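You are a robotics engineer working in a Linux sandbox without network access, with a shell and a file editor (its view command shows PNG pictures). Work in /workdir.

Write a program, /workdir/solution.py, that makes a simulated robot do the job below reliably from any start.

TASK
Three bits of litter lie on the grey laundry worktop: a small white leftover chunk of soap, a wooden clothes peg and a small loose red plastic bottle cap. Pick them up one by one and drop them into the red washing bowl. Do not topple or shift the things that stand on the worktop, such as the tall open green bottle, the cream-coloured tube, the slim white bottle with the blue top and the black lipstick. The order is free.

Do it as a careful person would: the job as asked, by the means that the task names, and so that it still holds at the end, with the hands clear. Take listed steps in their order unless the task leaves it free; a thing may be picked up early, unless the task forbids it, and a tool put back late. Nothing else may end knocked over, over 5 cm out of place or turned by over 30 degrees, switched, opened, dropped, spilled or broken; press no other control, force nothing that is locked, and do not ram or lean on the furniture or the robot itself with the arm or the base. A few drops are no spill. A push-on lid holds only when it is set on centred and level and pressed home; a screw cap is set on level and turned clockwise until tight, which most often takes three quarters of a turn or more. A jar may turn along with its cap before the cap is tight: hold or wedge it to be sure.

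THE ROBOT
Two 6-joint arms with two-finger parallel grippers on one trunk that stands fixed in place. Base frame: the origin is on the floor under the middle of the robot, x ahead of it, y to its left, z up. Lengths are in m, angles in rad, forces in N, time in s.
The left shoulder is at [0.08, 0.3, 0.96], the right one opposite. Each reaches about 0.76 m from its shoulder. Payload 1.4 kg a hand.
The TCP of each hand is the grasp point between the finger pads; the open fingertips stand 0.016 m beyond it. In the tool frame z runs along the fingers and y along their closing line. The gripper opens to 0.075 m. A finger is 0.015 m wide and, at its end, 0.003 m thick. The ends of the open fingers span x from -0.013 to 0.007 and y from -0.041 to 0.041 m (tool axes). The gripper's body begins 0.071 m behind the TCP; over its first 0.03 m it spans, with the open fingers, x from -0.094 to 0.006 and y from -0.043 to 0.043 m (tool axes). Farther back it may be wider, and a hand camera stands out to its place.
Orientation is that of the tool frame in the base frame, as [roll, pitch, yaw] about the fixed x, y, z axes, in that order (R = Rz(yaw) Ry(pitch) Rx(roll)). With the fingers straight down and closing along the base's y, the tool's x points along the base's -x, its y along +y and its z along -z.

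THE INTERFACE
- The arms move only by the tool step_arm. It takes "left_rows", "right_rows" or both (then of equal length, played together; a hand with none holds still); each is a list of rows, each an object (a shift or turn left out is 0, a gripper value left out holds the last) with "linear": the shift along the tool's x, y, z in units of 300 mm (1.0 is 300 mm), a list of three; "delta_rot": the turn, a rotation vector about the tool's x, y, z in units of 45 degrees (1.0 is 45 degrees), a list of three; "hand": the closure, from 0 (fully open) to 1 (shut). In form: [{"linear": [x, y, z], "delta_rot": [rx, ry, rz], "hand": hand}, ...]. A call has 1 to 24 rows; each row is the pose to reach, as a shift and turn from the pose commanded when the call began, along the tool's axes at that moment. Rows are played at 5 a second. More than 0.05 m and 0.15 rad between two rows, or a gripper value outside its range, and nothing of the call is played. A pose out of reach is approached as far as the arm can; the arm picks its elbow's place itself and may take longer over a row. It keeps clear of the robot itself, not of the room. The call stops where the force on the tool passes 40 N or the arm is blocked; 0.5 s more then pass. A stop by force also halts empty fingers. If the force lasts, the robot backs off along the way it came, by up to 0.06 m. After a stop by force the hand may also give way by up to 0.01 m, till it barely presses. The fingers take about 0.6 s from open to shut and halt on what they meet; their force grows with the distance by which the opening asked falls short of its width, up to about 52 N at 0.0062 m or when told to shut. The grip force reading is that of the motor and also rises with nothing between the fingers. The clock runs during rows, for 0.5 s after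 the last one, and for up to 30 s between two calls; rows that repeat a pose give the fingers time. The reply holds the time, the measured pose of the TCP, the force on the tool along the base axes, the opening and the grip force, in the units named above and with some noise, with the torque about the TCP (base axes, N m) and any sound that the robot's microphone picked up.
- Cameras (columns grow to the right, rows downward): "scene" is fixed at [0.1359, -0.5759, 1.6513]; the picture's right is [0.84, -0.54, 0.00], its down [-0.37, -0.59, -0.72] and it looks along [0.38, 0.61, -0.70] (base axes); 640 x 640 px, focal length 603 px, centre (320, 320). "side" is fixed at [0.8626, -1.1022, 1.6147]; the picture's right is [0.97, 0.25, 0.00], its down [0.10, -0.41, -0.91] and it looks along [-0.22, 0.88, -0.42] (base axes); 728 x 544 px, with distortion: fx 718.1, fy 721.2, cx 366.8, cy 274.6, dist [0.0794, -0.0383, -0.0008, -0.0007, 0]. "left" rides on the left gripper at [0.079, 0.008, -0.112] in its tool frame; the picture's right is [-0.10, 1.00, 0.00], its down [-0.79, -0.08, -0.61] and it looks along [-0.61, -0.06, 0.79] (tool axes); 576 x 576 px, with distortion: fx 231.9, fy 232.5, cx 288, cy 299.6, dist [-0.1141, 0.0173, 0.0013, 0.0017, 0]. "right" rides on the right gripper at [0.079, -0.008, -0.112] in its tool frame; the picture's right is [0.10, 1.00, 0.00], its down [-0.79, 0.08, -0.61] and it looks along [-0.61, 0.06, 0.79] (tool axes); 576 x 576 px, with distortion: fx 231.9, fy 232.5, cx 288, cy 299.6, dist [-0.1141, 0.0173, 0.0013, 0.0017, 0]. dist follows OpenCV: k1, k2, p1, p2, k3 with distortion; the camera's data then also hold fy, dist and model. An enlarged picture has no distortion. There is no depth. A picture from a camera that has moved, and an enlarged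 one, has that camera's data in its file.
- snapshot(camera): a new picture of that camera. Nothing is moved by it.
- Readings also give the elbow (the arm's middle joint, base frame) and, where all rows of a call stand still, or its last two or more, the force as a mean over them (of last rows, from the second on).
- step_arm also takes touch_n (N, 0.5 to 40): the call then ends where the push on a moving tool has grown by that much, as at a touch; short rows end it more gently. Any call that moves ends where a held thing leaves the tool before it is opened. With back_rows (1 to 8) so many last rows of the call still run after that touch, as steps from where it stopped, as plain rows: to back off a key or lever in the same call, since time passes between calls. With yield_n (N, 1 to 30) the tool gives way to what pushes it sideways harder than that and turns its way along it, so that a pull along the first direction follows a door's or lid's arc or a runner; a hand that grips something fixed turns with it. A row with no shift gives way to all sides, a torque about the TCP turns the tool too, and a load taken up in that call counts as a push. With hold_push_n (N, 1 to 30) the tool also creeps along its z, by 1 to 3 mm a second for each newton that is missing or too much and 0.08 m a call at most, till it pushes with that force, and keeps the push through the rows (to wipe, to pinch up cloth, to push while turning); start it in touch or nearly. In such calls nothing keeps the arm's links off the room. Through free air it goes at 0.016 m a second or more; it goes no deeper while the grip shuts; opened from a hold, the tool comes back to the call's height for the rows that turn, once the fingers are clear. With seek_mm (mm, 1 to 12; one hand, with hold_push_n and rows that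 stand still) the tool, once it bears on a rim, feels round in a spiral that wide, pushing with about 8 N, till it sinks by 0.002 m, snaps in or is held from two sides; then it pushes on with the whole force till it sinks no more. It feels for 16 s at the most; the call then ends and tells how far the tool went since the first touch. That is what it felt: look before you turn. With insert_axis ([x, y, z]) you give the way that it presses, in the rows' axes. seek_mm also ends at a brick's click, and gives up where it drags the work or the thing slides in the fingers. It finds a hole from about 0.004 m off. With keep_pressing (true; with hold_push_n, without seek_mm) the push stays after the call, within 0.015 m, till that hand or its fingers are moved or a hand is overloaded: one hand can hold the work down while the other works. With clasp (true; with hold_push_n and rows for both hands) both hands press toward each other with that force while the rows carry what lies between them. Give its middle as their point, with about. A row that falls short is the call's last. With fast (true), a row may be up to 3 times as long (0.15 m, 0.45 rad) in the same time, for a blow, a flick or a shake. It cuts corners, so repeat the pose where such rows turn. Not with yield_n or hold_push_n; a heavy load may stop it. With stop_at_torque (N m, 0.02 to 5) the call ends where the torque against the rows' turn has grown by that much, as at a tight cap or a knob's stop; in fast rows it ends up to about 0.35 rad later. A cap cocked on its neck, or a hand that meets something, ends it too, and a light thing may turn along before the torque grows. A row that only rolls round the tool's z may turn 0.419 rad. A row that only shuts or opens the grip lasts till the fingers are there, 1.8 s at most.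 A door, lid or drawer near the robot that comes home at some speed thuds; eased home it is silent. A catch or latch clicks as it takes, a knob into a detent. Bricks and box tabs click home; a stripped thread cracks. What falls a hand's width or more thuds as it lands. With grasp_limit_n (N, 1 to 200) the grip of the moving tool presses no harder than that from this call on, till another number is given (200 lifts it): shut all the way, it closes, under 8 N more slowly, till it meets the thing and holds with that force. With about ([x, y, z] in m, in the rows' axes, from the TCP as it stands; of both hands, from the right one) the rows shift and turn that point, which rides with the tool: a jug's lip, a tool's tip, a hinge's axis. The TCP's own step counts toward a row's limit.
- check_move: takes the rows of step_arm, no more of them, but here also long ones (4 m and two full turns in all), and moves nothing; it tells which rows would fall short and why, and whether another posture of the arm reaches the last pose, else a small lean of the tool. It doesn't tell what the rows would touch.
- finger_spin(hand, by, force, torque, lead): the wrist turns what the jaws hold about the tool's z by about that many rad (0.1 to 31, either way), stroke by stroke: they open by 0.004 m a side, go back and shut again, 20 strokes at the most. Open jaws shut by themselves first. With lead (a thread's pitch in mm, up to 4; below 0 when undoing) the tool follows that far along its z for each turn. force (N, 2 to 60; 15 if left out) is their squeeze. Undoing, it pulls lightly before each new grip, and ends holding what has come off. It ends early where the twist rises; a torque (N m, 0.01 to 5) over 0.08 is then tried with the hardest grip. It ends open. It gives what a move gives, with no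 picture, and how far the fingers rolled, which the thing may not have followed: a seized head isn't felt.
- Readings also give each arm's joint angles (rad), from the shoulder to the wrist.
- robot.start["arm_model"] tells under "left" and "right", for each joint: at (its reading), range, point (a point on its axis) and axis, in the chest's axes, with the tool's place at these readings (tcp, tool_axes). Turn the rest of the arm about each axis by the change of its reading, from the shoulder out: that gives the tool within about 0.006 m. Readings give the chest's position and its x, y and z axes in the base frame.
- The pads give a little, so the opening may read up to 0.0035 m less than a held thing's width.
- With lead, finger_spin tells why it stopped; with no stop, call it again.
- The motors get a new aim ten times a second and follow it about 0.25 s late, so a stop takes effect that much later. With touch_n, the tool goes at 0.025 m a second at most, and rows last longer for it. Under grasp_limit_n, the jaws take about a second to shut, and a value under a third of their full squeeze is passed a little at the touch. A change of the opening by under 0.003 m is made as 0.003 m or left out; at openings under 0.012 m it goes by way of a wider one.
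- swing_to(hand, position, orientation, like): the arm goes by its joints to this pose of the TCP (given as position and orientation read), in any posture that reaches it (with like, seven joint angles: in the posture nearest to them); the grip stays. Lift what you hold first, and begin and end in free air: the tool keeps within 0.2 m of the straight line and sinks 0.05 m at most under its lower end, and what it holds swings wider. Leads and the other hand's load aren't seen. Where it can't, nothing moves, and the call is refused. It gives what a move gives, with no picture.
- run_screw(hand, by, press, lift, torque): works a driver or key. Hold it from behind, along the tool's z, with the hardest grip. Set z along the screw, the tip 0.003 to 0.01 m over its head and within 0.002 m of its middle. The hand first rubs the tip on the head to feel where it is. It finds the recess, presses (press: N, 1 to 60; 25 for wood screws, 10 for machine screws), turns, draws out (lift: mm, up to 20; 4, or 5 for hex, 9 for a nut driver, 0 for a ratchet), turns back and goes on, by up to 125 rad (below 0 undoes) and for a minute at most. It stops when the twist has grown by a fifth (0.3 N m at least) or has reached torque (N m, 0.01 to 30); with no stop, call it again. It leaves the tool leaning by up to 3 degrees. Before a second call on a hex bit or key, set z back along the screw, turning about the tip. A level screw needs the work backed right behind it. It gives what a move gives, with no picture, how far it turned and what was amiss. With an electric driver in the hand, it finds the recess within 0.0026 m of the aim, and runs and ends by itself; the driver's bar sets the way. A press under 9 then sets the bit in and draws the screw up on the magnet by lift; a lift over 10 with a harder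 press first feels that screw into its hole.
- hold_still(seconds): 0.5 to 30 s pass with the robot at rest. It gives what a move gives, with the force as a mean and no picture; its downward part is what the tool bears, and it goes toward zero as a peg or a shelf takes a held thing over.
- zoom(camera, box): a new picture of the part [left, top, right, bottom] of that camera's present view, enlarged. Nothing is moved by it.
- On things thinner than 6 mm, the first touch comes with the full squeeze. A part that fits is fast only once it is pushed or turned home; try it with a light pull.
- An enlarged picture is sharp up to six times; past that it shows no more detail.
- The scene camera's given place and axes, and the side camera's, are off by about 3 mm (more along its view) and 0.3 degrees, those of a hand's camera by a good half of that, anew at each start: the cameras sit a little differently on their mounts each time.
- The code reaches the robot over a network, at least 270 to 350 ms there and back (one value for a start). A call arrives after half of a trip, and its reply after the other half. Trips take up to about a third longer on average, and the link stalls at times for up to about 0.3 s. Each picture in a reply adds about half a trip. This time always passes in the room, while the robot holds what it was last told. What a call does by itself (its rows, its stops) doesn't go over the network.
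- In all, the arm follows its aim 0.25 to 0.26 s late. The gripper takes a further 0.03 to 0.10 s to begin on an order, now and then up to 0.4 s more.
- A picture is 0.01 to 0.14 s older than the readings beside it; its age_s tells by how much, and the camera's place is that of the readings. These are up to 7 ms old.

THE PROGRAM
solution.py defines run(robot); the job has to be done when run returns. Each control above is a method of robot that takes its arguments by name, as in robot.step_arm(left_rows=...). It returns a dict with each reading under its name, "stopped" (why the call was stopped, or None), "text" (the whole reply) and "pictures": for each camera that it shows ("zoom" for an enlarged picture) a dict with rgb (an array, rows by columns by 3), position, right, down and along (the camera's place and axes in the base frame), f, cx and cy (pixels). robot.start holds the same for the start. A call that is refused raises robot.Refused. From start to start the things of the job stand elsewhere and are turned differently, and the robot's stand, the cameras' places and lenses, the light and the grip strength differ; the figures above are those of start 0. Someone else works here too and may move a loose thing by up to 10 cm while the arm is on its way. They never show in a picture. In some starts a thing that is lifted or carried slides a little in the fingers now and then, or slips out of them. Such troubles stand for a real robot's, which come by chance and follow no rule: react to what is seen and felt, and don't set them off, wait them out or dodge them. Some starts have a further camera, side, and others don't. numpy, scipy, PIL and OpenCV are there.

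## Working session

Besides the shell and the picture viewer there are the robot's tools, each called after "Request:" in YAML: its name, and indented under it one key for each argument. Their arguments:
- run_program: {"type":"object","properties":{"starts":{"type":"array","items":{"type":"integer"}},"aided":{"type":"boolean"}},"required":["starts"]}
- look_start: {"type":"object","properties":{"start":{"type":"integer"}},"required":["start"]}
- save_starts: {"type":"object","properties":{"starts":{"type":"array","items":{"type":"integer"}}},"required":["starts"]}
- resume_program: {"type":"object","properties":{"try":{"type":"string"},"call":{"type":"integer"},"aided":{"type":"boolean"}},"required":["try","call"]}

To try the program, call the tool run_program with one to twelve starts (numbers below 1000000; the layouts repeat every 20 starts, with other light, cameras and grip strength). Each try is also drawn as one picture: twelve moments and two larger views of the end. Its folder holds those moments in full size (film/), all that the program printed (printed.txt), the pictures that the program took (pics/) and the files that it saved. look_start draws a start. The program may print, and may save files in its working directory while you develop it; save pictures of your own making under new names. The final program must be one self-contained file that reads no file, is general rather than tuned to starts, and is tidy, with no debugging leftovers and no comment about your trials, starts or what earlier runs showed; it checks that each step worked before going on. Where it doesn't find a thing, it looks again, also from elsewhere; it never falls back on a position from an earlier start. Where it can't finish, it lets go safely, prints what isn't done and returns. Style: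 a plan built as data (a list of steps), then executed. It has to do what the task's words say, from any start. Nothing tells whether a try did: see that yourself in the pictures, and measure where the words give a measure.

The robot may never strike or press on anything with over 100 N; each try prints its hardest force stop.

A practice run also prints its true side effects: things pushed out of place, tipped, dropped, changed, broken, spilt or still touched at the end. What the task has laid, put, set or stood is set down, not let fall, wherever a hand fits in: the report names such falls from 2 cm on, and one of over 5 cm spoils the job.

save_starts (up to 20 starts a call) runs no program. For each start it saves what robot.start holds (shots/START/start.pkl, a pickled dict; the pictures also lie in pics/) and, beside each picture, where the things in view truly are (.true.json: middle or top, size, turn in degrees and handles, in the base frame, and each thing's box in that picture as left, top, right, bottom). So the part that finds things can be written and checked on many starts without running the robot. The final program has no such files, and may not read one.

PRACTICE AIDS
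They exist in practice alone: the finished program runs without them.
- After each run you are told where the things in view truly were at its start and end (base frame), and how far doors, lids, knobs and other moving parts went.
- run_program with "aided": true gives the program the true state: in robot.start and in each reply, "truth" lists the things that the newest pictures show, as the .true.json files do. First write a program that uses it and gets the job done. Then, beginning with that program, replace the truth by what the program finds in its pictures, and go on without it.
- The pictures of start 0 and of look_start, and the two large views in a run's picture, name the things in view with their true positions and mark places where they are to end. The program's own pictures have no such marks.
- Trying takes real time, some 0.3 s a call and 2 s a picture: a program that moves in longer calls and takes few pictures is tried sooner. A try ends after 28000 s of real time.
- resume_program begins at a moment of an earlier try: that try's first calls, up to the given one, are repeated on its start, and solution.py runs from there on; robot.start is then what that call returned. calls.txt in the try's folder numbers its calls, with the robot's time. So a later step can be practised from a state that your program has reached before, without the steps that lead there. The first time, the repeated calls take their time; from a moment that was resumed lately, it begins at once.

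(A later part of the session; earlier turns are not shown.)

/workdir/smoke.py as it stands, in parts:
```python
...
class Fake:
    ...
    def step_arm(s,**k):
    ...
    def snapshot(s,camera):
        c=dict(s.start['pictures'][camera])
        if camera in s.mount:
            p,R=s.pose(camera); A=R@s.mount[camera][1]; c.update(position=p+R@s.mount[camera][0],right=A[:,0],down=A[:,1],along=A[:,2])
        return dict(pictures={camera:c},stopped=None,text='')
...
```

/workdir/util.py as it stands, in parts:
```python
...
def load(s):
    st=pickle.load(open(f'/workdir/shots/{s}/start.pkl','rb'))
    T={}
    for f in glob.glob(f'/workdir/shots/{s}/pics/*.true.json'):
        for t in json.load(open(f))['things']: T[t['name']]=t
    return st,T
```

```bash
cd /workdir; grep -v '  reg ' runs/009_start1/debug.txt | cut -c1-260 | head -70; python3 - <<'P'
import pickle,numpy as np
L=pickle.load(open('runs/009_start1/log.pkl','rb'))
for i,(n,k,r) in enumerate(L[:66]):
    if n=='step_arm':
        h='left' if 'left_rows' in k else 'right'
        print(i,h,len(k[h+'_rows']),r['time_s'],r[h+'_position'],r[h+'_joint angles'],r[h+'_contact_force'],r[h+'_finger_gap'],r['stopped'] and 'STOP')
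P
```

```text
[0]       TRUTH soap [578.0, -185.0, 918.0] -110.0 0 
[0]       TRUTH bowl [780.0, 68.0, 950.0] -180.0 0 
[0]       TRUTH peg [552.0, -70.0, 915.0] 69.0 0 
[0]       TRUTH cap [620.0, 208.0, 924.0] 180.0 0 
[0]       TRUTH tube [786.0, -215.0, 997.0] 33.0 0 
[0]       TRUTH slim [655.0, -166.0, 981.0] 5.0 0 
[0]       TRUTH lips [640.0, 368.0, 935.0] 180.0 0 
[0]       TRUTH brus [608.0, 603.0, 952.0] -90.0 0 
[6]    see2 e0.516 bowl(778,67,0|0.82) gree(849,365,0|0.44) slim(656,-167,0|0.62) tube(787,-217,26|0.61) lips(641,364,0|0.71) cap(621,205,0|0.80) peg(555,-70,69|0.50) soap(580,-184,74|0.73)
[12]    see4 e0.516 bowl(780,65,0|0.83) gree(850,358,0|0.43) brus(604,560,54|0.28) slim(656,-168,0|0.64) tube(787,-218,33|0.57) lips(641,363,0|0.73) cap(621,205,0|0.83) peg(555,-70,69|0.60) soap(580,-185,74|0.77)
[12] choose cap t36 left tcp [191.0, 500.0, 951.0] lean 0 gap 75.0 cost 0.3
[13]       TRUTH gree [855.0, 340.0, 1041.0] -96.0 0 
[16]    see~3 e0.516 bowl(778,68,0|0.78) gree(850,359,0|0.45) slim(655,-168,0|0.50) tube(787,-217,26|0.61) lips(642,363,0|0.74) cap(621,204,0|0.81) peg(553,-75,69|0.63) soap(579,-185,71|0.73)
[16]    sight cap [621.0, 204.0] 0.0 0.75
[16] approach cap t43 left tcp [565.0, 221.0, 998.0] lean 32 gap 61.9 cost 0.6
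[17]       TRUTH jug [938.0, -85.0, 973.0] -90.0 0 
[18]    sight cap [620.0, 204.0] 0.0 0.75
[19]    settle [-2.1, -1.5, -8.1] -> [-0.6, -1.1, 1.2] rot [0.2, 0.0, -0.1] lead [-0.7, -2.6, -5.0]
[21]    settle [4.1, -0.0, 2.4] -> [-2.3, 2.1, -0.6] rot [-0.2, -0.3, 0.1] lead [1.1, -0.6, -3.4]
[21] descend cap t56 left tcp [620.0, 202.0, 929.0] lean 36 gap 61.9 
[22]       TRUTH cap [620.0, 204.0, 924.0] 180.0 0 moved 4
[22] grip cap t58 left tcp [621.0, 202.0, 930.0] lean 37 gap 34.9 
[23]       TRUTH cap [626.0, 203.0, 974.0] 180.0 3 moved 50
[23] lift cap t60 left tcp [618.0, 203.0, 954.0] lean 35 gap 34.9 
[24]       TRUTH cap [622.0, 204.0, 965.0] 180.0 2 moved 10
[25]       TRUTH cap [611.0, 205.0, 945.0] 180.0 1 moved 23
[26]    see~3 e0.516 bowl(778,68,0|0.78) gree(850,359,0|0.43) slim(655,-169,0|0.50) tube(786,-216,29|0.62) lips(641,363,0|0.73) peg(554,-73,69|0.56) soap(581,-185,71|0.69)
[27]       TRUTH cap [733.0, 87.0, 998.0] 174.0 40 moved 178
[28]       TRUTH cap [735.0, 87.0, 1003.0] 175.0 40 moved 5
[30]    see~3 e0.516 bowl(777,64,0|0.74) gree(849,363,0|0.44) slim(658,-170,0|0.56) tube(787,-218,26|0.61) lips(641,363,0|0.68) peg(555,-72,69|0.53) soap(581,-186,71|0.68)
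[30] carry cap t68 left tcp [736.0, 82.0, 1029.0] lean 80 gap 34.9 
[31]       TRUTH cap [750.0, 82.0, 928.0] 172.0 0 moved 77
[31] release cap t72 left tcp [736.0, 82.0, 1029.0] lean 80 gap 61.7 
[32]       TRUTH bowl [160.0, 366.0, 40.0] -59.0 180 moved 1141
[32]       TRUTH cap [160.0, 404.0, 14.0] -138.0 180 moved 1135
[32]    !! 78.4 None ['heard: thud, thud']
[35]    see2 e0.516 gree(848,358,0|0.45) slim(656,-167,0|0.62) tube(787,-217,26|0.61) lips(641,363,0|0.71) peg(555,-70,69|0.51) soap(580,-184,74|0.73)
[35] confirm cap t80 left tcp [193.0, 501.0, 949.0] lean 0 gap 61.7 
[35] locate peg t80 left tcp [193.0, 501.0, 949.0] lean 0 gap 61.7 
[35] choose peg t80 right tcp [190.0, -501.0, 950.0] lean 0 gap 75.0 cost 0.4
[40]    see~3 e0.516 gree(849,364,0|0.44) slim(656,-167,0|0.55) tube(786,-216,29|0.62) lips(641,364,0|0.71) peg(558,-62,68|0.51) soap(580,-186,74|0.72)
[40]    sight peg [558.0, -62.0] 69.0 0.43
[40] approach peg t90 right tcp [537.0, -121.0, 1004.0] lean 31 gap 38.0 cost 0.3
[42]    sight peg [558.0, -62.0] 69.0 0.43
[43]    settle [0.7, 0.6, -8.6] -> [-0.8, -0.8, 4.3] rot [-0.1, 0.3, 0.2] lead [0.5, 0.0, -1.8]
[45]    settle [-1.7, 0.9, -3.7] -> [0.3, -0.4, -0.3] rot [-0.0, 0.1, 0.0] lead [-0.8, 0.6, -5.9]
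[45] descend peg t102 right tcp [555.0, -68.0, 928.0] lean 32 gap 38.0 
[46] grip peg t104 right tcp [554.0, -68.0, 927.0] lean 32 gap 11.1 
[47]       TRUTH peg [548.0, -72.0, 949.0] 69.0 0 moved 34
[47] lift peg t107 right tcp [553.0, -69.0, 963.0] lean 32 gap 11.1 
[48]       TRUTH peg [550.0, -72.0, 947.0] 69.0 0 moved 3
[50]    see~3 e0.516 gree(849,364,0|0.44) slim(656,-173,0|0.53) tube(786,-217,29|0.62) lips(641,363,0|0.71) soap(579,-188,74|0.68)
[51]       TRUTH peg [608.0, -8.0, 1009.0] 62.0 21 moved 106
[51]    !! 113.4 stopped in row 13 (right hand): the force on the tool passed its limit at 40 N (the readings are from after the stop); the commanded pose is now the measured one []
[51] SETBACK stopped in row 13 (right hand): the force on the tool passed its limit at 40 N (the readings are from after the stop); the commanded pose is now the measured one
[51] carry peg t113 right tcp [615.0, -4.0, 1025.0] lean 50 gap 11.1 
[52]       TRUTH peg [547.0, -87.0, 949.0] 69.0 0 moved 116
[53]       TRUTH peg [555.0, -73.0, 928.0] 69.0 1 moved 26
[54]       TRUTH peg [556.0, -73.0, 915.0] 71.0 0 moved 13
[58]    see2 e0.516 gree(848,358,0|0.45) slim(656,-167,0|0.62) tube(787,-218,26|0.61) lips(641,363,0|0.71) peg(559,-74,71|0.49) soap(580,-184,74|0.73)
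[58] choose soap t130 right tcp [195.0, -497.0, 945.0] lean 2 gap 38.0 cost 2.8
[62]    see~3 e0.516 gree(849,364,0|0.44) slim(657,-168,0|0.62) tube(786,-216,29|0.61) lips(641,363,0|0.71) peg(559,-74,71|0.65) soap(580,-186,74|0.73)
[62]    sight soap [580.0, -186.0] 68.0 0.67
[62] approach soap t137 right tcp [518.0, -164.0, 996.0] lean 45 gap 75.0 cost 3.2
[64]    sight soap [580.0, -185.0] 73.0 0.64
[66]    settle [1.8, -4.8, -5.9] -> [-1.1, -0.0, 0.6] rot [-0.1, -0.1, -0.3] lead [-4.1, -3.2, -16.4]
[68]    settle [5.2, 0.8, 0.6] -> [-1.4, 0.3, 0.7] rot [-0.2, 0.2, 0.1] lead [-0.4, -2.1, -14.7]
[68] descend soap t150 right tcp [574.0, -183.0, 926.0] lean 44 gap 75.0 
[69]       TRUTH soap [579.0, -181.0, 918.0] -109.0 0 moved 4
[69] grip soap t152 right tcp [576.0, -183.0, 927.0] lean 44 gap 61.5 
1 left 9 2.6 [0.2733, 0.3, 0.9072] [0.007, -0.016, 0.0, 2.135, 1.019, 1.578, -0.005] [6.0, -0.9, -0.4] 0.075 None
2 right 9 5.2 [0.2701, -0.3006, 0.8917] [-0.007, 0.005, 0.0, 2.182, 0.963, 1.564, -0.005] [4.4, -0.4, 1.3] 0.075 None
3 left 11 8.5 [0.1896, 0.4977, 0.9504] [-0.991, 0.038, 0.0, 1.902, 1.199, 1.573, 0.009] [-1.9, -2.7, -1.8] 0.075 None
4 right 11 11.6 [0.189, -0.4996, 0.9483] [-0.993, 0.042, 0.0, 1.908, 1.189, 1.574, -0.002] [-1.0, 3.3, -1.9] 0.075 None
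7 left 22 19.3 [0.4469, 0.2012, 1.1598] [0.269, 0.36, 0.0, 0.691, 1.473, 1.641, 0.094] [2.7, 0.9, 1.7] 0.075 None
9 left 17 25.0 [0.1855, 0.4899, 0.9553] [-0.99, 0.082, 0.0, 1.857, 1.288, 1.578, 0.045] [1.4, 0.2, 1.3] 0.075 None
10 right 22 30.5 [0.4509, -0.1996, 1.1634] [0.269, 0.356, 0.0, 0.693, 1.449, 1.639, 0.099] [2.6, -1.0, 2.5] 0.075 None
12 right 17 36.2 [0.1979, -0.5103, 0.9499] [-0.993, 0.019, 0.0, 1.915, 1.126, 1.566, 0.0] [1.7, -1.0, 0.5] 0.075 None
13 left 23 43.3 [0.5662, 0.2232, 0.9912] [0.15, 0.773, 0.0, 0.728, 1.18, 1.574, 0.017] [1.1, -0.6, 1.2] 0.0619 None
17 left 7 49.0 [0.5973, 0.2123, 0.9627] [0.164, 0.78, 0.0, 0.86, 0.941, 1.585, 0.019] [0.6, 0.0, 1.9] 0.0619 None
19 left 3 51.5 [0.596, 0.2116, 0.954] [0.166, 0.789, 0.0, 0.876, 0.934, 1.583, 0.021] [-1.0, 0.8, 0.2] 0.0619 None
20 left 9 54.1 [0.6154, 0.2063, 0.9184] [0.169, 0.92, 0.0, 0.778, 0.916, 1.583, 0.024] [-7.2, 2.0, -2.2] 0.0619 None
21 left 3 55.6 [0.622, 0.2042, 0.9209] [0.169, 0.934, 0.0, 0.752, 0.908, 1.583, 0.031] [-7.8, 1.8, -1.7] 0.0619 None
22 left 2 58.2 [0.623, 0.2039, 0.9213] [0.171, 0.927, 0.0, 0.766, 0.894, 1.583, 0.033] [0.7, 0.6, 0.6] 0.0349 None
23 left 6 60.3 [0.62, 0.2051, 0.9461] [0.169, 1.016, 0.0, 0.487, 1.11, 1.585, 0.031] [12.2, -2.0, 3.0] 0.0349 None
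27 left 19 68.3 [0.7487, 0.0848, 0.9848] [0.305, 1.107, 0.0, 0.611, 0.175, 1.588, 0.03] [-7.2, 3.9, -0.6] 0.0349 None
31 left 2 72.4 [0.7507, 0.0836, 0.9896] [0.305, 1.119, 0.0, 0.578, 0.182, 1.588, 0.03] [-4.3, 1.2, -0.4] 0.0617 None
32 left 24 78.4 [0.2158, 0.4747, 0.9485] [-0.864, 0.124, 0.0, 1.841, 1.278, 1.573, 0.12] [3.5, 2.9, 0.6] 0.0617 None
33 left 1 79.5 [0.1983, 0.4755, 0.9489] [-0.915, 0.11, 0.0, 1.862, 1.299, 1.585, 0.117] [1.0, -0.5, -0.2] 0.0617 None
36 right 24 87.5 [0.4878, -0.1894, 1.0119] [0.176, 0.56, 0.0, 0.983, 1.3, 1.206, -0.668] [-1.6, -0.4, 0.2] 0.038 None
37 right 6 89.5 [0.538, -0.1101, 1.0151] [0.297, 0.733, 0.0, 0.73, 1.22, 1.129, -0.827] [-11.3, -2.8, -6.0] 0.038 None
41 right 8 95.4 [0.5474, -0.0791, 0.9829] [0.346, 0.787, 0.0, 0.777, 1.1, 1.131, -0.787] [-2.9, -1.3, -1.0] 0.038 None
43 right 3 97.8 [0.549, -0.0777, 0.9698] [0.347, 0.792, 0.0, 0.817, 1.061, 1.134, -0.782] [-10.4, -3.3, -3.0] 0.038 None
44 right 8 100.4 [0.5579, -0.0578, 0.9424] [0.379, 0.834, 0.0, 0.859, 0.946, 1.147, -0.744] [8.7, 2.3, 3.4] 0.038 None
45 right 3 101.9 [0.556, -0.0564, 0.9388] [0.382, 0.838, 0.0, 0.866, 0.944, 1.15, -0.744] [-0.4, -1.1, 0.1] 0.038 None
46 right 2 104.5 [0.5553, -0.0559, 0.9387] [0.384, 0.836, 0.0, 0.869, 0.944, 1.15, -0.742] [-4.2, -1.1, 1.2] 0.0111 None
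47 right 6 106.6 [0.5535, -0.0569, 0.9743] [0.384, 0.876, 0.0, 0.653, 1.121, 1.15, -0.742] [-11.1, -4.6, -5.9] 0.0111 None
51 right 24 113.4 [0.6122, 0.0068, 1.0423] [0.463, 0.925, 0.0, 0.489, 0.808, 1.267, -0.534] [11.6, 6.1, 3.4] 0.0111 STOP
52 right 11 116.8 [0.5513, -0.0758, 0.975] [0.351, 0.784, 0.0, 0.819, 1.044, 1.138, -0.77] [14.7, 5.2, 3.1] 0.0111 None
53 right 9 119.5 [0.5581, -0.0583, 0.9519] [0.375, 0.827, 0.0, 0.841, 0.963, 1.14, -0.752] [-3.9, -2.1, -1.1] 0.0111 None
54 right 2 121.1 [0.558, -0.0582, 0.9501] [0.375, 0.829, 0.0, 0.841, 0.963, 1.138, -0.752] [-6.6, -2.0, -0.9] 0.038 None
55 right 10 124.0 [0.5421, -0.0916, 0.9927] [0.328, 0.756, 0.0, 0.785, 1.133, 1.131, -0.796] [-4.5, -1.1, -4.0] 0.038 None
56 right 23 129.7 [0.1938, -0.5057, 0.9413] [-1.026, -0.005, 0.0, 1.974, 1.084, 1.515, -0.033] [2.3, -3.1, 1.7] 0.038 None
59 right 23 137.4 [0.5133, -0.1542, 1.0082] [0.412, 0.26, 0.0, 1.592, 0.532, 1.995, 0.534] [2.0, 0.5, 1.9] 0.075 None
63 right 7 142.5 [0.5404, -0.1626, 0.9758] [0.38, 0.382, 0.0, 1.548, 0.48, 2.007, 0.527] [-8.3, -2.9, -3.0] 0.075 None
65 right 3 144.7 [0.5452, -0.1663, 0.975] [0.37, 0.387, 0.0, 1.552, 0.457, 2.011, 0.525] [-1.0, -1.2, 0.8] 0.075 None
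```

View /workdir/runs/009_start1/film.png

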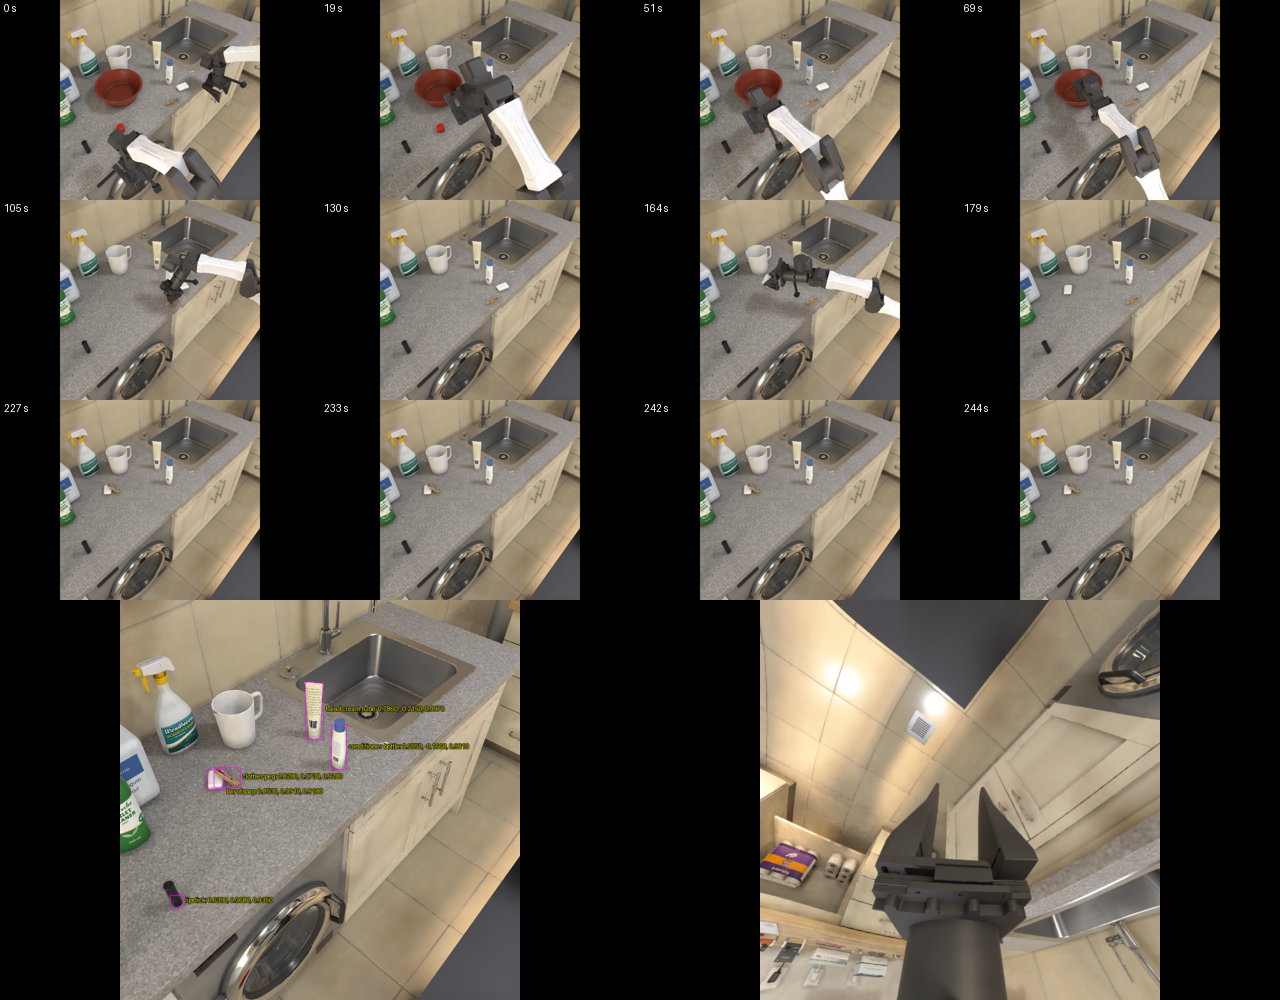

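```bash
cd /workdir; grep '  reg ' runs/009_start1/debug.txt | head -14; python3 - <<'P'
import pickle,numpy as np
np.set_printoptions(precision=4,suppress=True,linewidth=200)
from scipy.spatial.transform import Rotation as Rot
L=pickle.load(open('runs/009_start1/log.pkl','rb'))
for i in range(21,33):
    n,k,r=L[i]
    t=[ (x['centre'],x['tilt']) for x in r.get('truth',[]) if x['name']=='lid']
    print(i,n,k.get('camera',''),r.get('time_s'),r.get('left_position'),r.get('left_orientation'),[ (np.round(p['position'],4).tolist(),p.get('age_s')) for p in r.get('pictures',{}).values()],t)
print(L[23][2]['text']); print(L[24][2]['text'][:600])
print(np.array([r['linear']+r['delta_rot'] for r in L[23][1]['left_rows']])*[300,300,300,45,45,45])
P
```

```text
[6]    reg True h 540.0 d [1.5, -5.9, -1.3] [-0.1, -0.2, -0.0]
[8]    reg True h 296.0 d [-5.1, -0.4, -1.9] [-1.0, -4.8, -2.1]
[11]    reg True h 295.0 d [5.1, -5.5, -0.3] [-2.0, 4.7, -0.6]
[14]    reg True h 148.0 d [-7.4, 6.3, -6.1] [-0.1, -0.0, 0.2]
[18]    reg True h 104.0 d [1.2, 0.4, 0.4] [-0.0, -0.1, -0.1]
[24]    reg True h 93.0 d [-1.6, -0.4, 7.1] [-0.5, -2.8, -0.1]
[28]    reg False h 60.0 d [0.0, 0.0, 0.0] [0.0, 0.0, 0.0]
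[28]    reg False h 60.0 d [0.0, 0.0, 0.0] [0.0, 0.0, 0.0]
[38]    reg True h 144.0 d [1.7, 1.5, 5.1] [-0.7, 0.5, 0.0]
[42]    reg True h 114.0 d [1.1, -0.1, 0.9] [-0.1, 0.1, 0.1]
[48]    reg True h 104.0 d [-1.6, -0.5, 0.5] [0.0, -0.3, 0.0]
[60]    reg True h 111.0 d [2.8, 1.7, -1.9] [0.3, 0.1, 0.1]
[64]    reg True h 78.0 d [-0.3, 2.5, 1.3] [0.0, 0.1, 0.3]
[71]    reg True h 75.0 d [0.0, -0.1, -0.8] [0.0, 0.2, -0.1]
21 step_arm  55.6 [0.622, 0.2042, 0.9209] [-3.135, 0.548, 3.009] [] [([0.62, 0.208, 0.924], 0)]
22 step_arm  58.2 [0.623, 0.2039, 0.9213] [-3.135, 0.557, 3.009] [] [([0.62, 0.204, 0.924], 0)]
23 step_arm  60.3 [0.62, 0.2051, 0.9461] [-3.136, 0.529, 3.009] [] [([0.626, 0.203, 0.974], 3)]
24 snapshot left None None None [([0.4989, 0.2295, 1.005], 0.048)] [([0.622, 0.204, 0.965], 2)]
25 snapshot scene None None None [([0.1308, 0.4889, 1.7282], 0.099)] [([0.611, 0.205, 0.945], 1)]
26 snapshot side None None None [([0.7354, 0.8606, 1.4496], 0.103)] [([0.611, 0.205, 0.945], 1)]
27 step_arm  68.3 [0.7487, 0.0848, 0.9848] [-3.068, 1.25, 2.932] [] [([0.733, 0.087, 0.998], 40)]
28 snapshot left None None None [([0.6261, 0.1263, 0.9483], 0.021)] [([0.735, 0.087, 1.003], 40)]
29 snapshot scene None None None [([0.1308, 0.4889, 1.7282], 0.106)] [([0.735, 0.087, 1.003], 40)]
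30 snapshot side None None None [([0.7354, 0.8606, 1.4496], 0.063)] [([0.735, 0.087, 1.003], 40)]
31 step_arm  72.4 [0.7507, 0.0836, 0.9896] [-3.063, 1.262, 2.936] [] [([0.75, 0.082, 0.928], 0)]
32 step_arm  78.4 [0.2158, 0.4747, 0.9485] [3.128, -0.101, -2.157] [] [([0.16, 0.404, 0.014], 180)]
time_s: 60.3
left_position: [0.62, 0.2051, 0.9461]
left_orientation: [-3.136, 0.529, 3.009]
left_contact_force: [12.2, -2.0, 3.0]
left_moment: [-0.02, 0.09, 0.04]
left_finger_gap: 0.0349
left_grasp_force: 19.6
left_joint angles: [0.169, 1.016, 0.0, 0.487, 1.11, 1.585, 0.031]
left_elbow: [0.301, 0.2592, 1.0991]
right_position: [0.1974, -0.51, 0.9497]
right_orientation: [3.136, 0.08, 2.147]
right_contact_force: [0.8, -1.2, -0.4]
right_moment: [0.02, 0.01, 0.01]
right_finger_gap: 0.075
right_grasp_force: 0.1
right_joint angles: [-0.995, 0.019, 0.0, 1.916, 1.126, 1.566, 0.0]
right_elbow: [0.0742, -0.3208, 1.224]
left joints allow a turn about the tool's z of: [2.094, -2.094]
chest position: [-0.0001, -0.0001, 0.96]
chest axes: [[1.0, 0.0, 0.0], [0.0, 1.0, 0.0], [0.0, 0.0, 1.0]]
taken
[[ -2.4768   0.0236  -4.1319  -0.0023  -0.0655   0.0138]
 [ -5.9619   0.0347  -9.9168  -0.0047  -0.1311   0.0276]
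 [ -9.9113   0.0411 -16.544   -0.007   -0.1966   0.0414]
 [-13.8849   0.0466 -23.1685  -0.0093  -0.2622   0.0552]
 [-17.3025   0.0603 -28.9845  -0.0117  -0.3277   0.069 ]
 [-19.729    0.086  -33.1437  -0.014   -0.3932   0.0828]]
```

```bash
cd /workdir; python3 - <<'P'
import pickle
L=pickle.load(open('runs/009_start1/log.pkl','rb'))
rows=L[23][1]['left_rows']
open('solution.py','w').write('''
import numpy as np,pickle
ROWS=%r
def run(robot):
    out=[]
    def cap(r): return [(x['centre'],x['tilt']) for x in r.get('truth',[]) if x['name']=='lid']
    def step(tag,rows):
        r=robot.step_arm(left_rows=rows); out.append(f"{tag} t{r['time_s']} {r['left_position']} p{r['left_orientation'][1]} {r['left_joint angles']} F{r['left_contact_force']} {cap(r)} {r['stopped']}")
    def snaps(n):
        for _ in range(n):
            r=robot.snapshot(camera='left'); p=r['pictures']['left']
            out.append(f"    cam {np.round(p['position'],4).tolist()} along_z {p['along'][2]:.4f} {cap(r)}")
    def scaled(k,n):
        e=ROWS[-1]; return [{'linear':[k*v*(i+1)/n for v in e['linear']]} for i in range(n)]
    step('lift',ROWS); snaps(7); step('still',[{}]); snaps(1)
    step('down',scaled(-0.6,6)); snaps(5)
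    step('slowup',scaled(0.6,16)); snaps(5)
    step('up',scaled(0.3,4)); snaps(5)
    step('back',[{'linear':[0.1*i/8,0,-0.15*i/8]} for i in range(1,9)]); snaps(5)
    step('up2',scaled(1,6)); snaps(5)
    open('debug.txt','w').write('\\n'.join(out))
'''%rows)
P
```

```text
(no output)
```

Request:
resume_program:
  try: "009_start1"
  call: 22
  aided: true

```text
start 1: the program ran to its end; ended at 92 s after 40 calls; force stops 0; side effects: bleach bottle/cap is still touched; picture: runs/010_start1/film.png
truly, at the start (base frame, m): bar of soap middle [0.578, -0.185, 0.918], turned -110.0 degrees; washing bowl middle [0.78, 0.068, 0.95], turned -180.0 degrees; clothes peg middle [0.552, -0.07, 0.915], turned 69.0 degrees; lid middle [0.62, 0.208, 0.924], turned 180.0 degrees; hand cream tube middle [0.786, -0.215, 0.997], turned 33.0 degrees; conditioner bottle middle [0.655, -0.166, 0.981], turned 5.0 degrees; lipstick middle [0.64, 0.368, 0.935], turned 180.0 degrees; tumble dryer program dial middle [0.574, 0.178, 0.776], turned to -0.0 degrees (shut 0.0, open 315.0); lipstick cap middle [0.64, 0.368, 0.96], turned 180.0 degrees; tumble dryer water tank middle [0.656, 0.361, 0.768], slid to 0.0 (shut 0.0, open 0.2); tumble dryer start button middle [0.582, -0.082, 0.76], slid to -0.0 (shut 0.0, open 0.002); washing machine start button middle [0.582, 0.524, 0.76], slid to -0.0 (shut 0.0, open 0.002); conditioner flip lid middle [0.655, -0.166, 1.057], turned to -0.0 degrees (shut 0.0, open 150.0); tumble dryer power button middle [0.582, 0.023, 0.76], slid to -0.0 (shut 0.0, open 0.002); scrubbing brush middle [0.608, 0.603, 0.952], turned -90.0 degrees; washing machine power button middle [0.582, 0.629, 0.76], slid to -0.0 (shut 0.0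, open 0.002)
truly, at the end (base frame, m): bar of soap middle [0.578, -0.185, 0.918], turned -110.0 degrees; washing bowl middle [0.78, 0.068, 0.95], turned -180.0 degrees; clothes peg middle [0.552, -0.07, 0.915], turned 69.0 degrees; lid middle [0.572, 0.211, 1.036], turned 180.0 degrees; hand cream tube middle [0.786, -0.215, 0.997], turned 33.0 degrees; conditioner bottle middle [0.655, -0.166, 0.981], turned 5.0 degrees; lipstick middle [0.64, 0.368, 0.935], turned 180.0 degrees; lipstick cap middle [0.64, 0.368, 0.96], turned 180.0 degrees; tumble dryer program dial middle [0.574, 0.178, 0.776], turned to -0.0 degrees (shut 0.0, open 315.0); toilet cleaner bottle middle [0.855, 0.34, 1.041], turned -96.0 degrees; tumble dryer water tank middle [0.656, 0.361, 0.768], slid to 0.0 (shut 0.0, open 0.2); conditioner flip lid middle [0.655, -0.166, 1.057], turned to -0.0 degrees (shut 0.0, open 150.0); laundry liquid pump middle [0.928, 0.298, 1.167], slid to -0.0 (shut 0.0, open 0.03); laundry liquid can middle [0.978, 0.298, 1.028], turned -90.0 degrees
truly, parts that move: tumble dryer program dial turns from 0 (shut) to 315 (open) degrees: -0 at the start, -0 to -0 on the way, -0 at the end; tumble dryer water tank slides from 0 (shut) to 200 (open) mm: 0 at the start, 0 to 0 on the way, 0 at the end; tumble dryer start button slides from 0 (shut) to 2 (open) mm: -0 at the start, -0 to -0 on the way, -0 at the end; washing machine start button slides from 0 (shut) to 2 (open) mm: -0 at the start, -0 to -0 on the way, -0 at the end; conditioner flip lid turns from 0 (shut) to 150 (open) degrees: -0 at the start, -0 to -0 on the way, -0 at the end; tumble dryer power button slides from 0 (shut) to 2 (open) mm: -0 at the start, -0 to -0 on the way, -0 at the end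; washing machine power button slides from 0 (shut) to 2 (open) mm: -0 at the start, -0 to -0 on the way, -0 at the end; laundry liquid pump slides from 0 (shut) to 30 (open) mm: -0 at the start, -0 to -0 on the way, -0 at the end
```

```bash
cd /workdir; cat $(ls -d runs/*/ | tail -1)debug.txt
```

```text
lift t60.3 [0.6207, 0.2048, 0.947] p0.534 [0.169, 1.014, 0.0, 0.487, 1.108, 1.583, 0.031] F[11.8, -3.1, 4.2] [([0.626, 0.203, 0.975], 3)] None
    cam [0.4986, 0.2293, 1.0047] along_z -0.3653 [([0.621, 0.204, 0.963], 2)]
    cam [0.4976, 0.2293, 1.0032] along_z -0.3720 [([0.611, 0.206, 0.945], 1)]
    cam [0.4975, 0.2293, 1.0031] along_z -0.3725 [([0.611, 0.206, 0.945], 1)]
    cam [0.4975, 0.2293, 1.0031] along_z -0.3725 [([0.611, 0.205, 0.945], 1)]
    cam [0.4975, 0.2293, 1.0031] along_z -0.3725 [([0.611, 0.205, 0.945], 1)]
    cam [0.4975, 0.2293, 1.0031] along_z -0.3725 [([0.611, 0.205, 0.945], 1)]
    cam [0.4975, 0.2293, 1.0031] along_z -0.3726 [([0.611, 0.205, 0.945], 1)]
still t65.2 [0.6206, 0.205, 0.9457] p0.531 [0.169, 1.014, 0.0, 0.492, 1.103, 1.583, 0.031] F[9.8, -2.5, 1.8] [([0.611, 0.205, 0.945], 1)] None
    cam [0.4974, 0.2293, 1.0032] along_z -0.3726 [([0.611, 0.205, 0.945], 1)]
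down t67.8 [0.6189, 0.2049, 0.9314] p0.543 [0.169, 0.932, 0.0, 0.707, 0.958, 1.583, 0.031] F[-9.2, 1.6, -3.3] [([0.612, 0.205, 0.929], 1)] None
    cam [0.4957, 0.2293, 0.9881] along_z -0.3594 [([0.615, 0.205, 0.934], 0)]
    cam [0.4957, 0.2293, 0.9881] along_z -0.3592 [([0.615, 0.205, 0.934], 0)]
    cam [0.4957, 0.2293, 0.9881] along_z -0.3590 [([0.615, 0.205, 0.935], 0)]
    cam [0.4958, 0.2293, 0.9881] along_z -0.3589 [([0.615, 0.205, 0.935], 0)]
    cam [0.4958, 0.2293, 0.9882] along_z -0.3587 [([0.615, 0.205, 0.935], 0)]
slowup t74.5 [0.6228, 0.2046, 0.9491] p0.544 [0.169, 1.016, 0.0, 0.48, 1.101, 1.583, 0.031] F[9.8, -1.8, 2.2] [([0.613, 0.205, 0.948], 1)] None
    cam [0.499, 0.2291, 1.0047] along_z -0.3608 [([0.613, 0.205, 0.948], 1)]
    cam [0.499, 0.2291, 1.0047] along_z -0.3609 [([0.613, 0.205, 0.948], 1)]
    cam [0.499, 0.2291, 1.0047] along_z -0.3610 [([0.612, 0.205, 0.948], 1)]
    cam [0.4989, 0.2291, 1.0047] along_z -0.3610 [([0.612, 0.205, 0.948], 1)]
    cam [0.4989, 0.2291, 1.0047] along_z -0.3611 [([0.612, 0.205, 0.948], 1)]
up t78.9 [0.6214, 0.2048, 0.9549] p0.536 [0.169, 1.096, 0.0, 0.291, 1.218, 1.583, 0.031] F[2.0, -1.3, -1.6] [([0.621, 0.203, 0.977], 3)] None
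    cam [0.4986, 0.2291, 1.0135] along_z -0.3623 [([0.616, 0.204, 0.967], 1)]
    cam [0.498, 0.2292, 1.0125] along_z -0.3685 [([0.609, 0.206, 0.952], 1)]
    cam [0.498, 0.2292, 1.0125] along_z -0.3685 [([0.609, 0.206, 0.952], 1)]
    cam [0.498, 0.2292, 1.0125] along_z -0.3685 [([0.609, 0.206, 0.952], 1)]
    cam [0.498, 0.2292, 1.0125] along_z -0.3685 [([0.609, 0.206, 0.953], 1)]
back t84.6 [0.5762, 0.2124, 1.0036] p0.612 [0.169, 0.625, 0.0, 0.981, 0.923, 1.583, 0.031] F[-13.2, 1.8, -2.9] [([0.523, 0.22, 0.926], 8)] stopped in row 8 (left hand): the arm was blocked; the commanded pose is now the measured one
    cam [0.4491, 0.2376, 1.0523] along_z -0.2946 [([0.523, 0.22, 0.927], 10)]
    cam [0.448, 0.2379, 1.0441] along_z -0.3261 [([0.53, 0.219, 0.932], 9)]
    cam [0.4482, 0.2378, 1.0443] along_z -0.3249 [([0.544, 0.216, 0.95], 6)]
    cam [0.4483, 0.2378, 1.0443] along_z -0.3246 [([0.556, 0.214, 0.969], 3)]
    cam [0.4483, 0.2378, 1.0443] along_z -0.3246 [([0.567, 0.212, 0.987], 0)]
up2 t89.3 [0.5746, 0.2123, 1.032] p0.588 [0.169, 0.712, 0.0, 0.707, 1.136, 1.583, 0.03] F[-5.4, 1.0, -3.4] [([0.572, 0.211, 1.036], 2)] None
    cam [0.4487, 0.2375, 1.0824] along_z -0.3195 [([0.572, 0.211, 1.036], 2)]
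    cam [0.4487, 0.2375, 1.0824] along_z -0.3194 [([0.572, 0.211, 1.036], 2)]
    cam [0.4487, 0.2375, 1.0824] along_z -0.3194 [([0.572, 0.211, 1.036], 2)]
    cam [0.4488, 0.2375, 1.0824] along_z -0.3194 [([0.572, 0.211, 1.036], 2)]
    cam [0.4488, 0.2375, 1.0823] along_z -0.3194 [([0.572, 0.211, 1.036], 2)]
```

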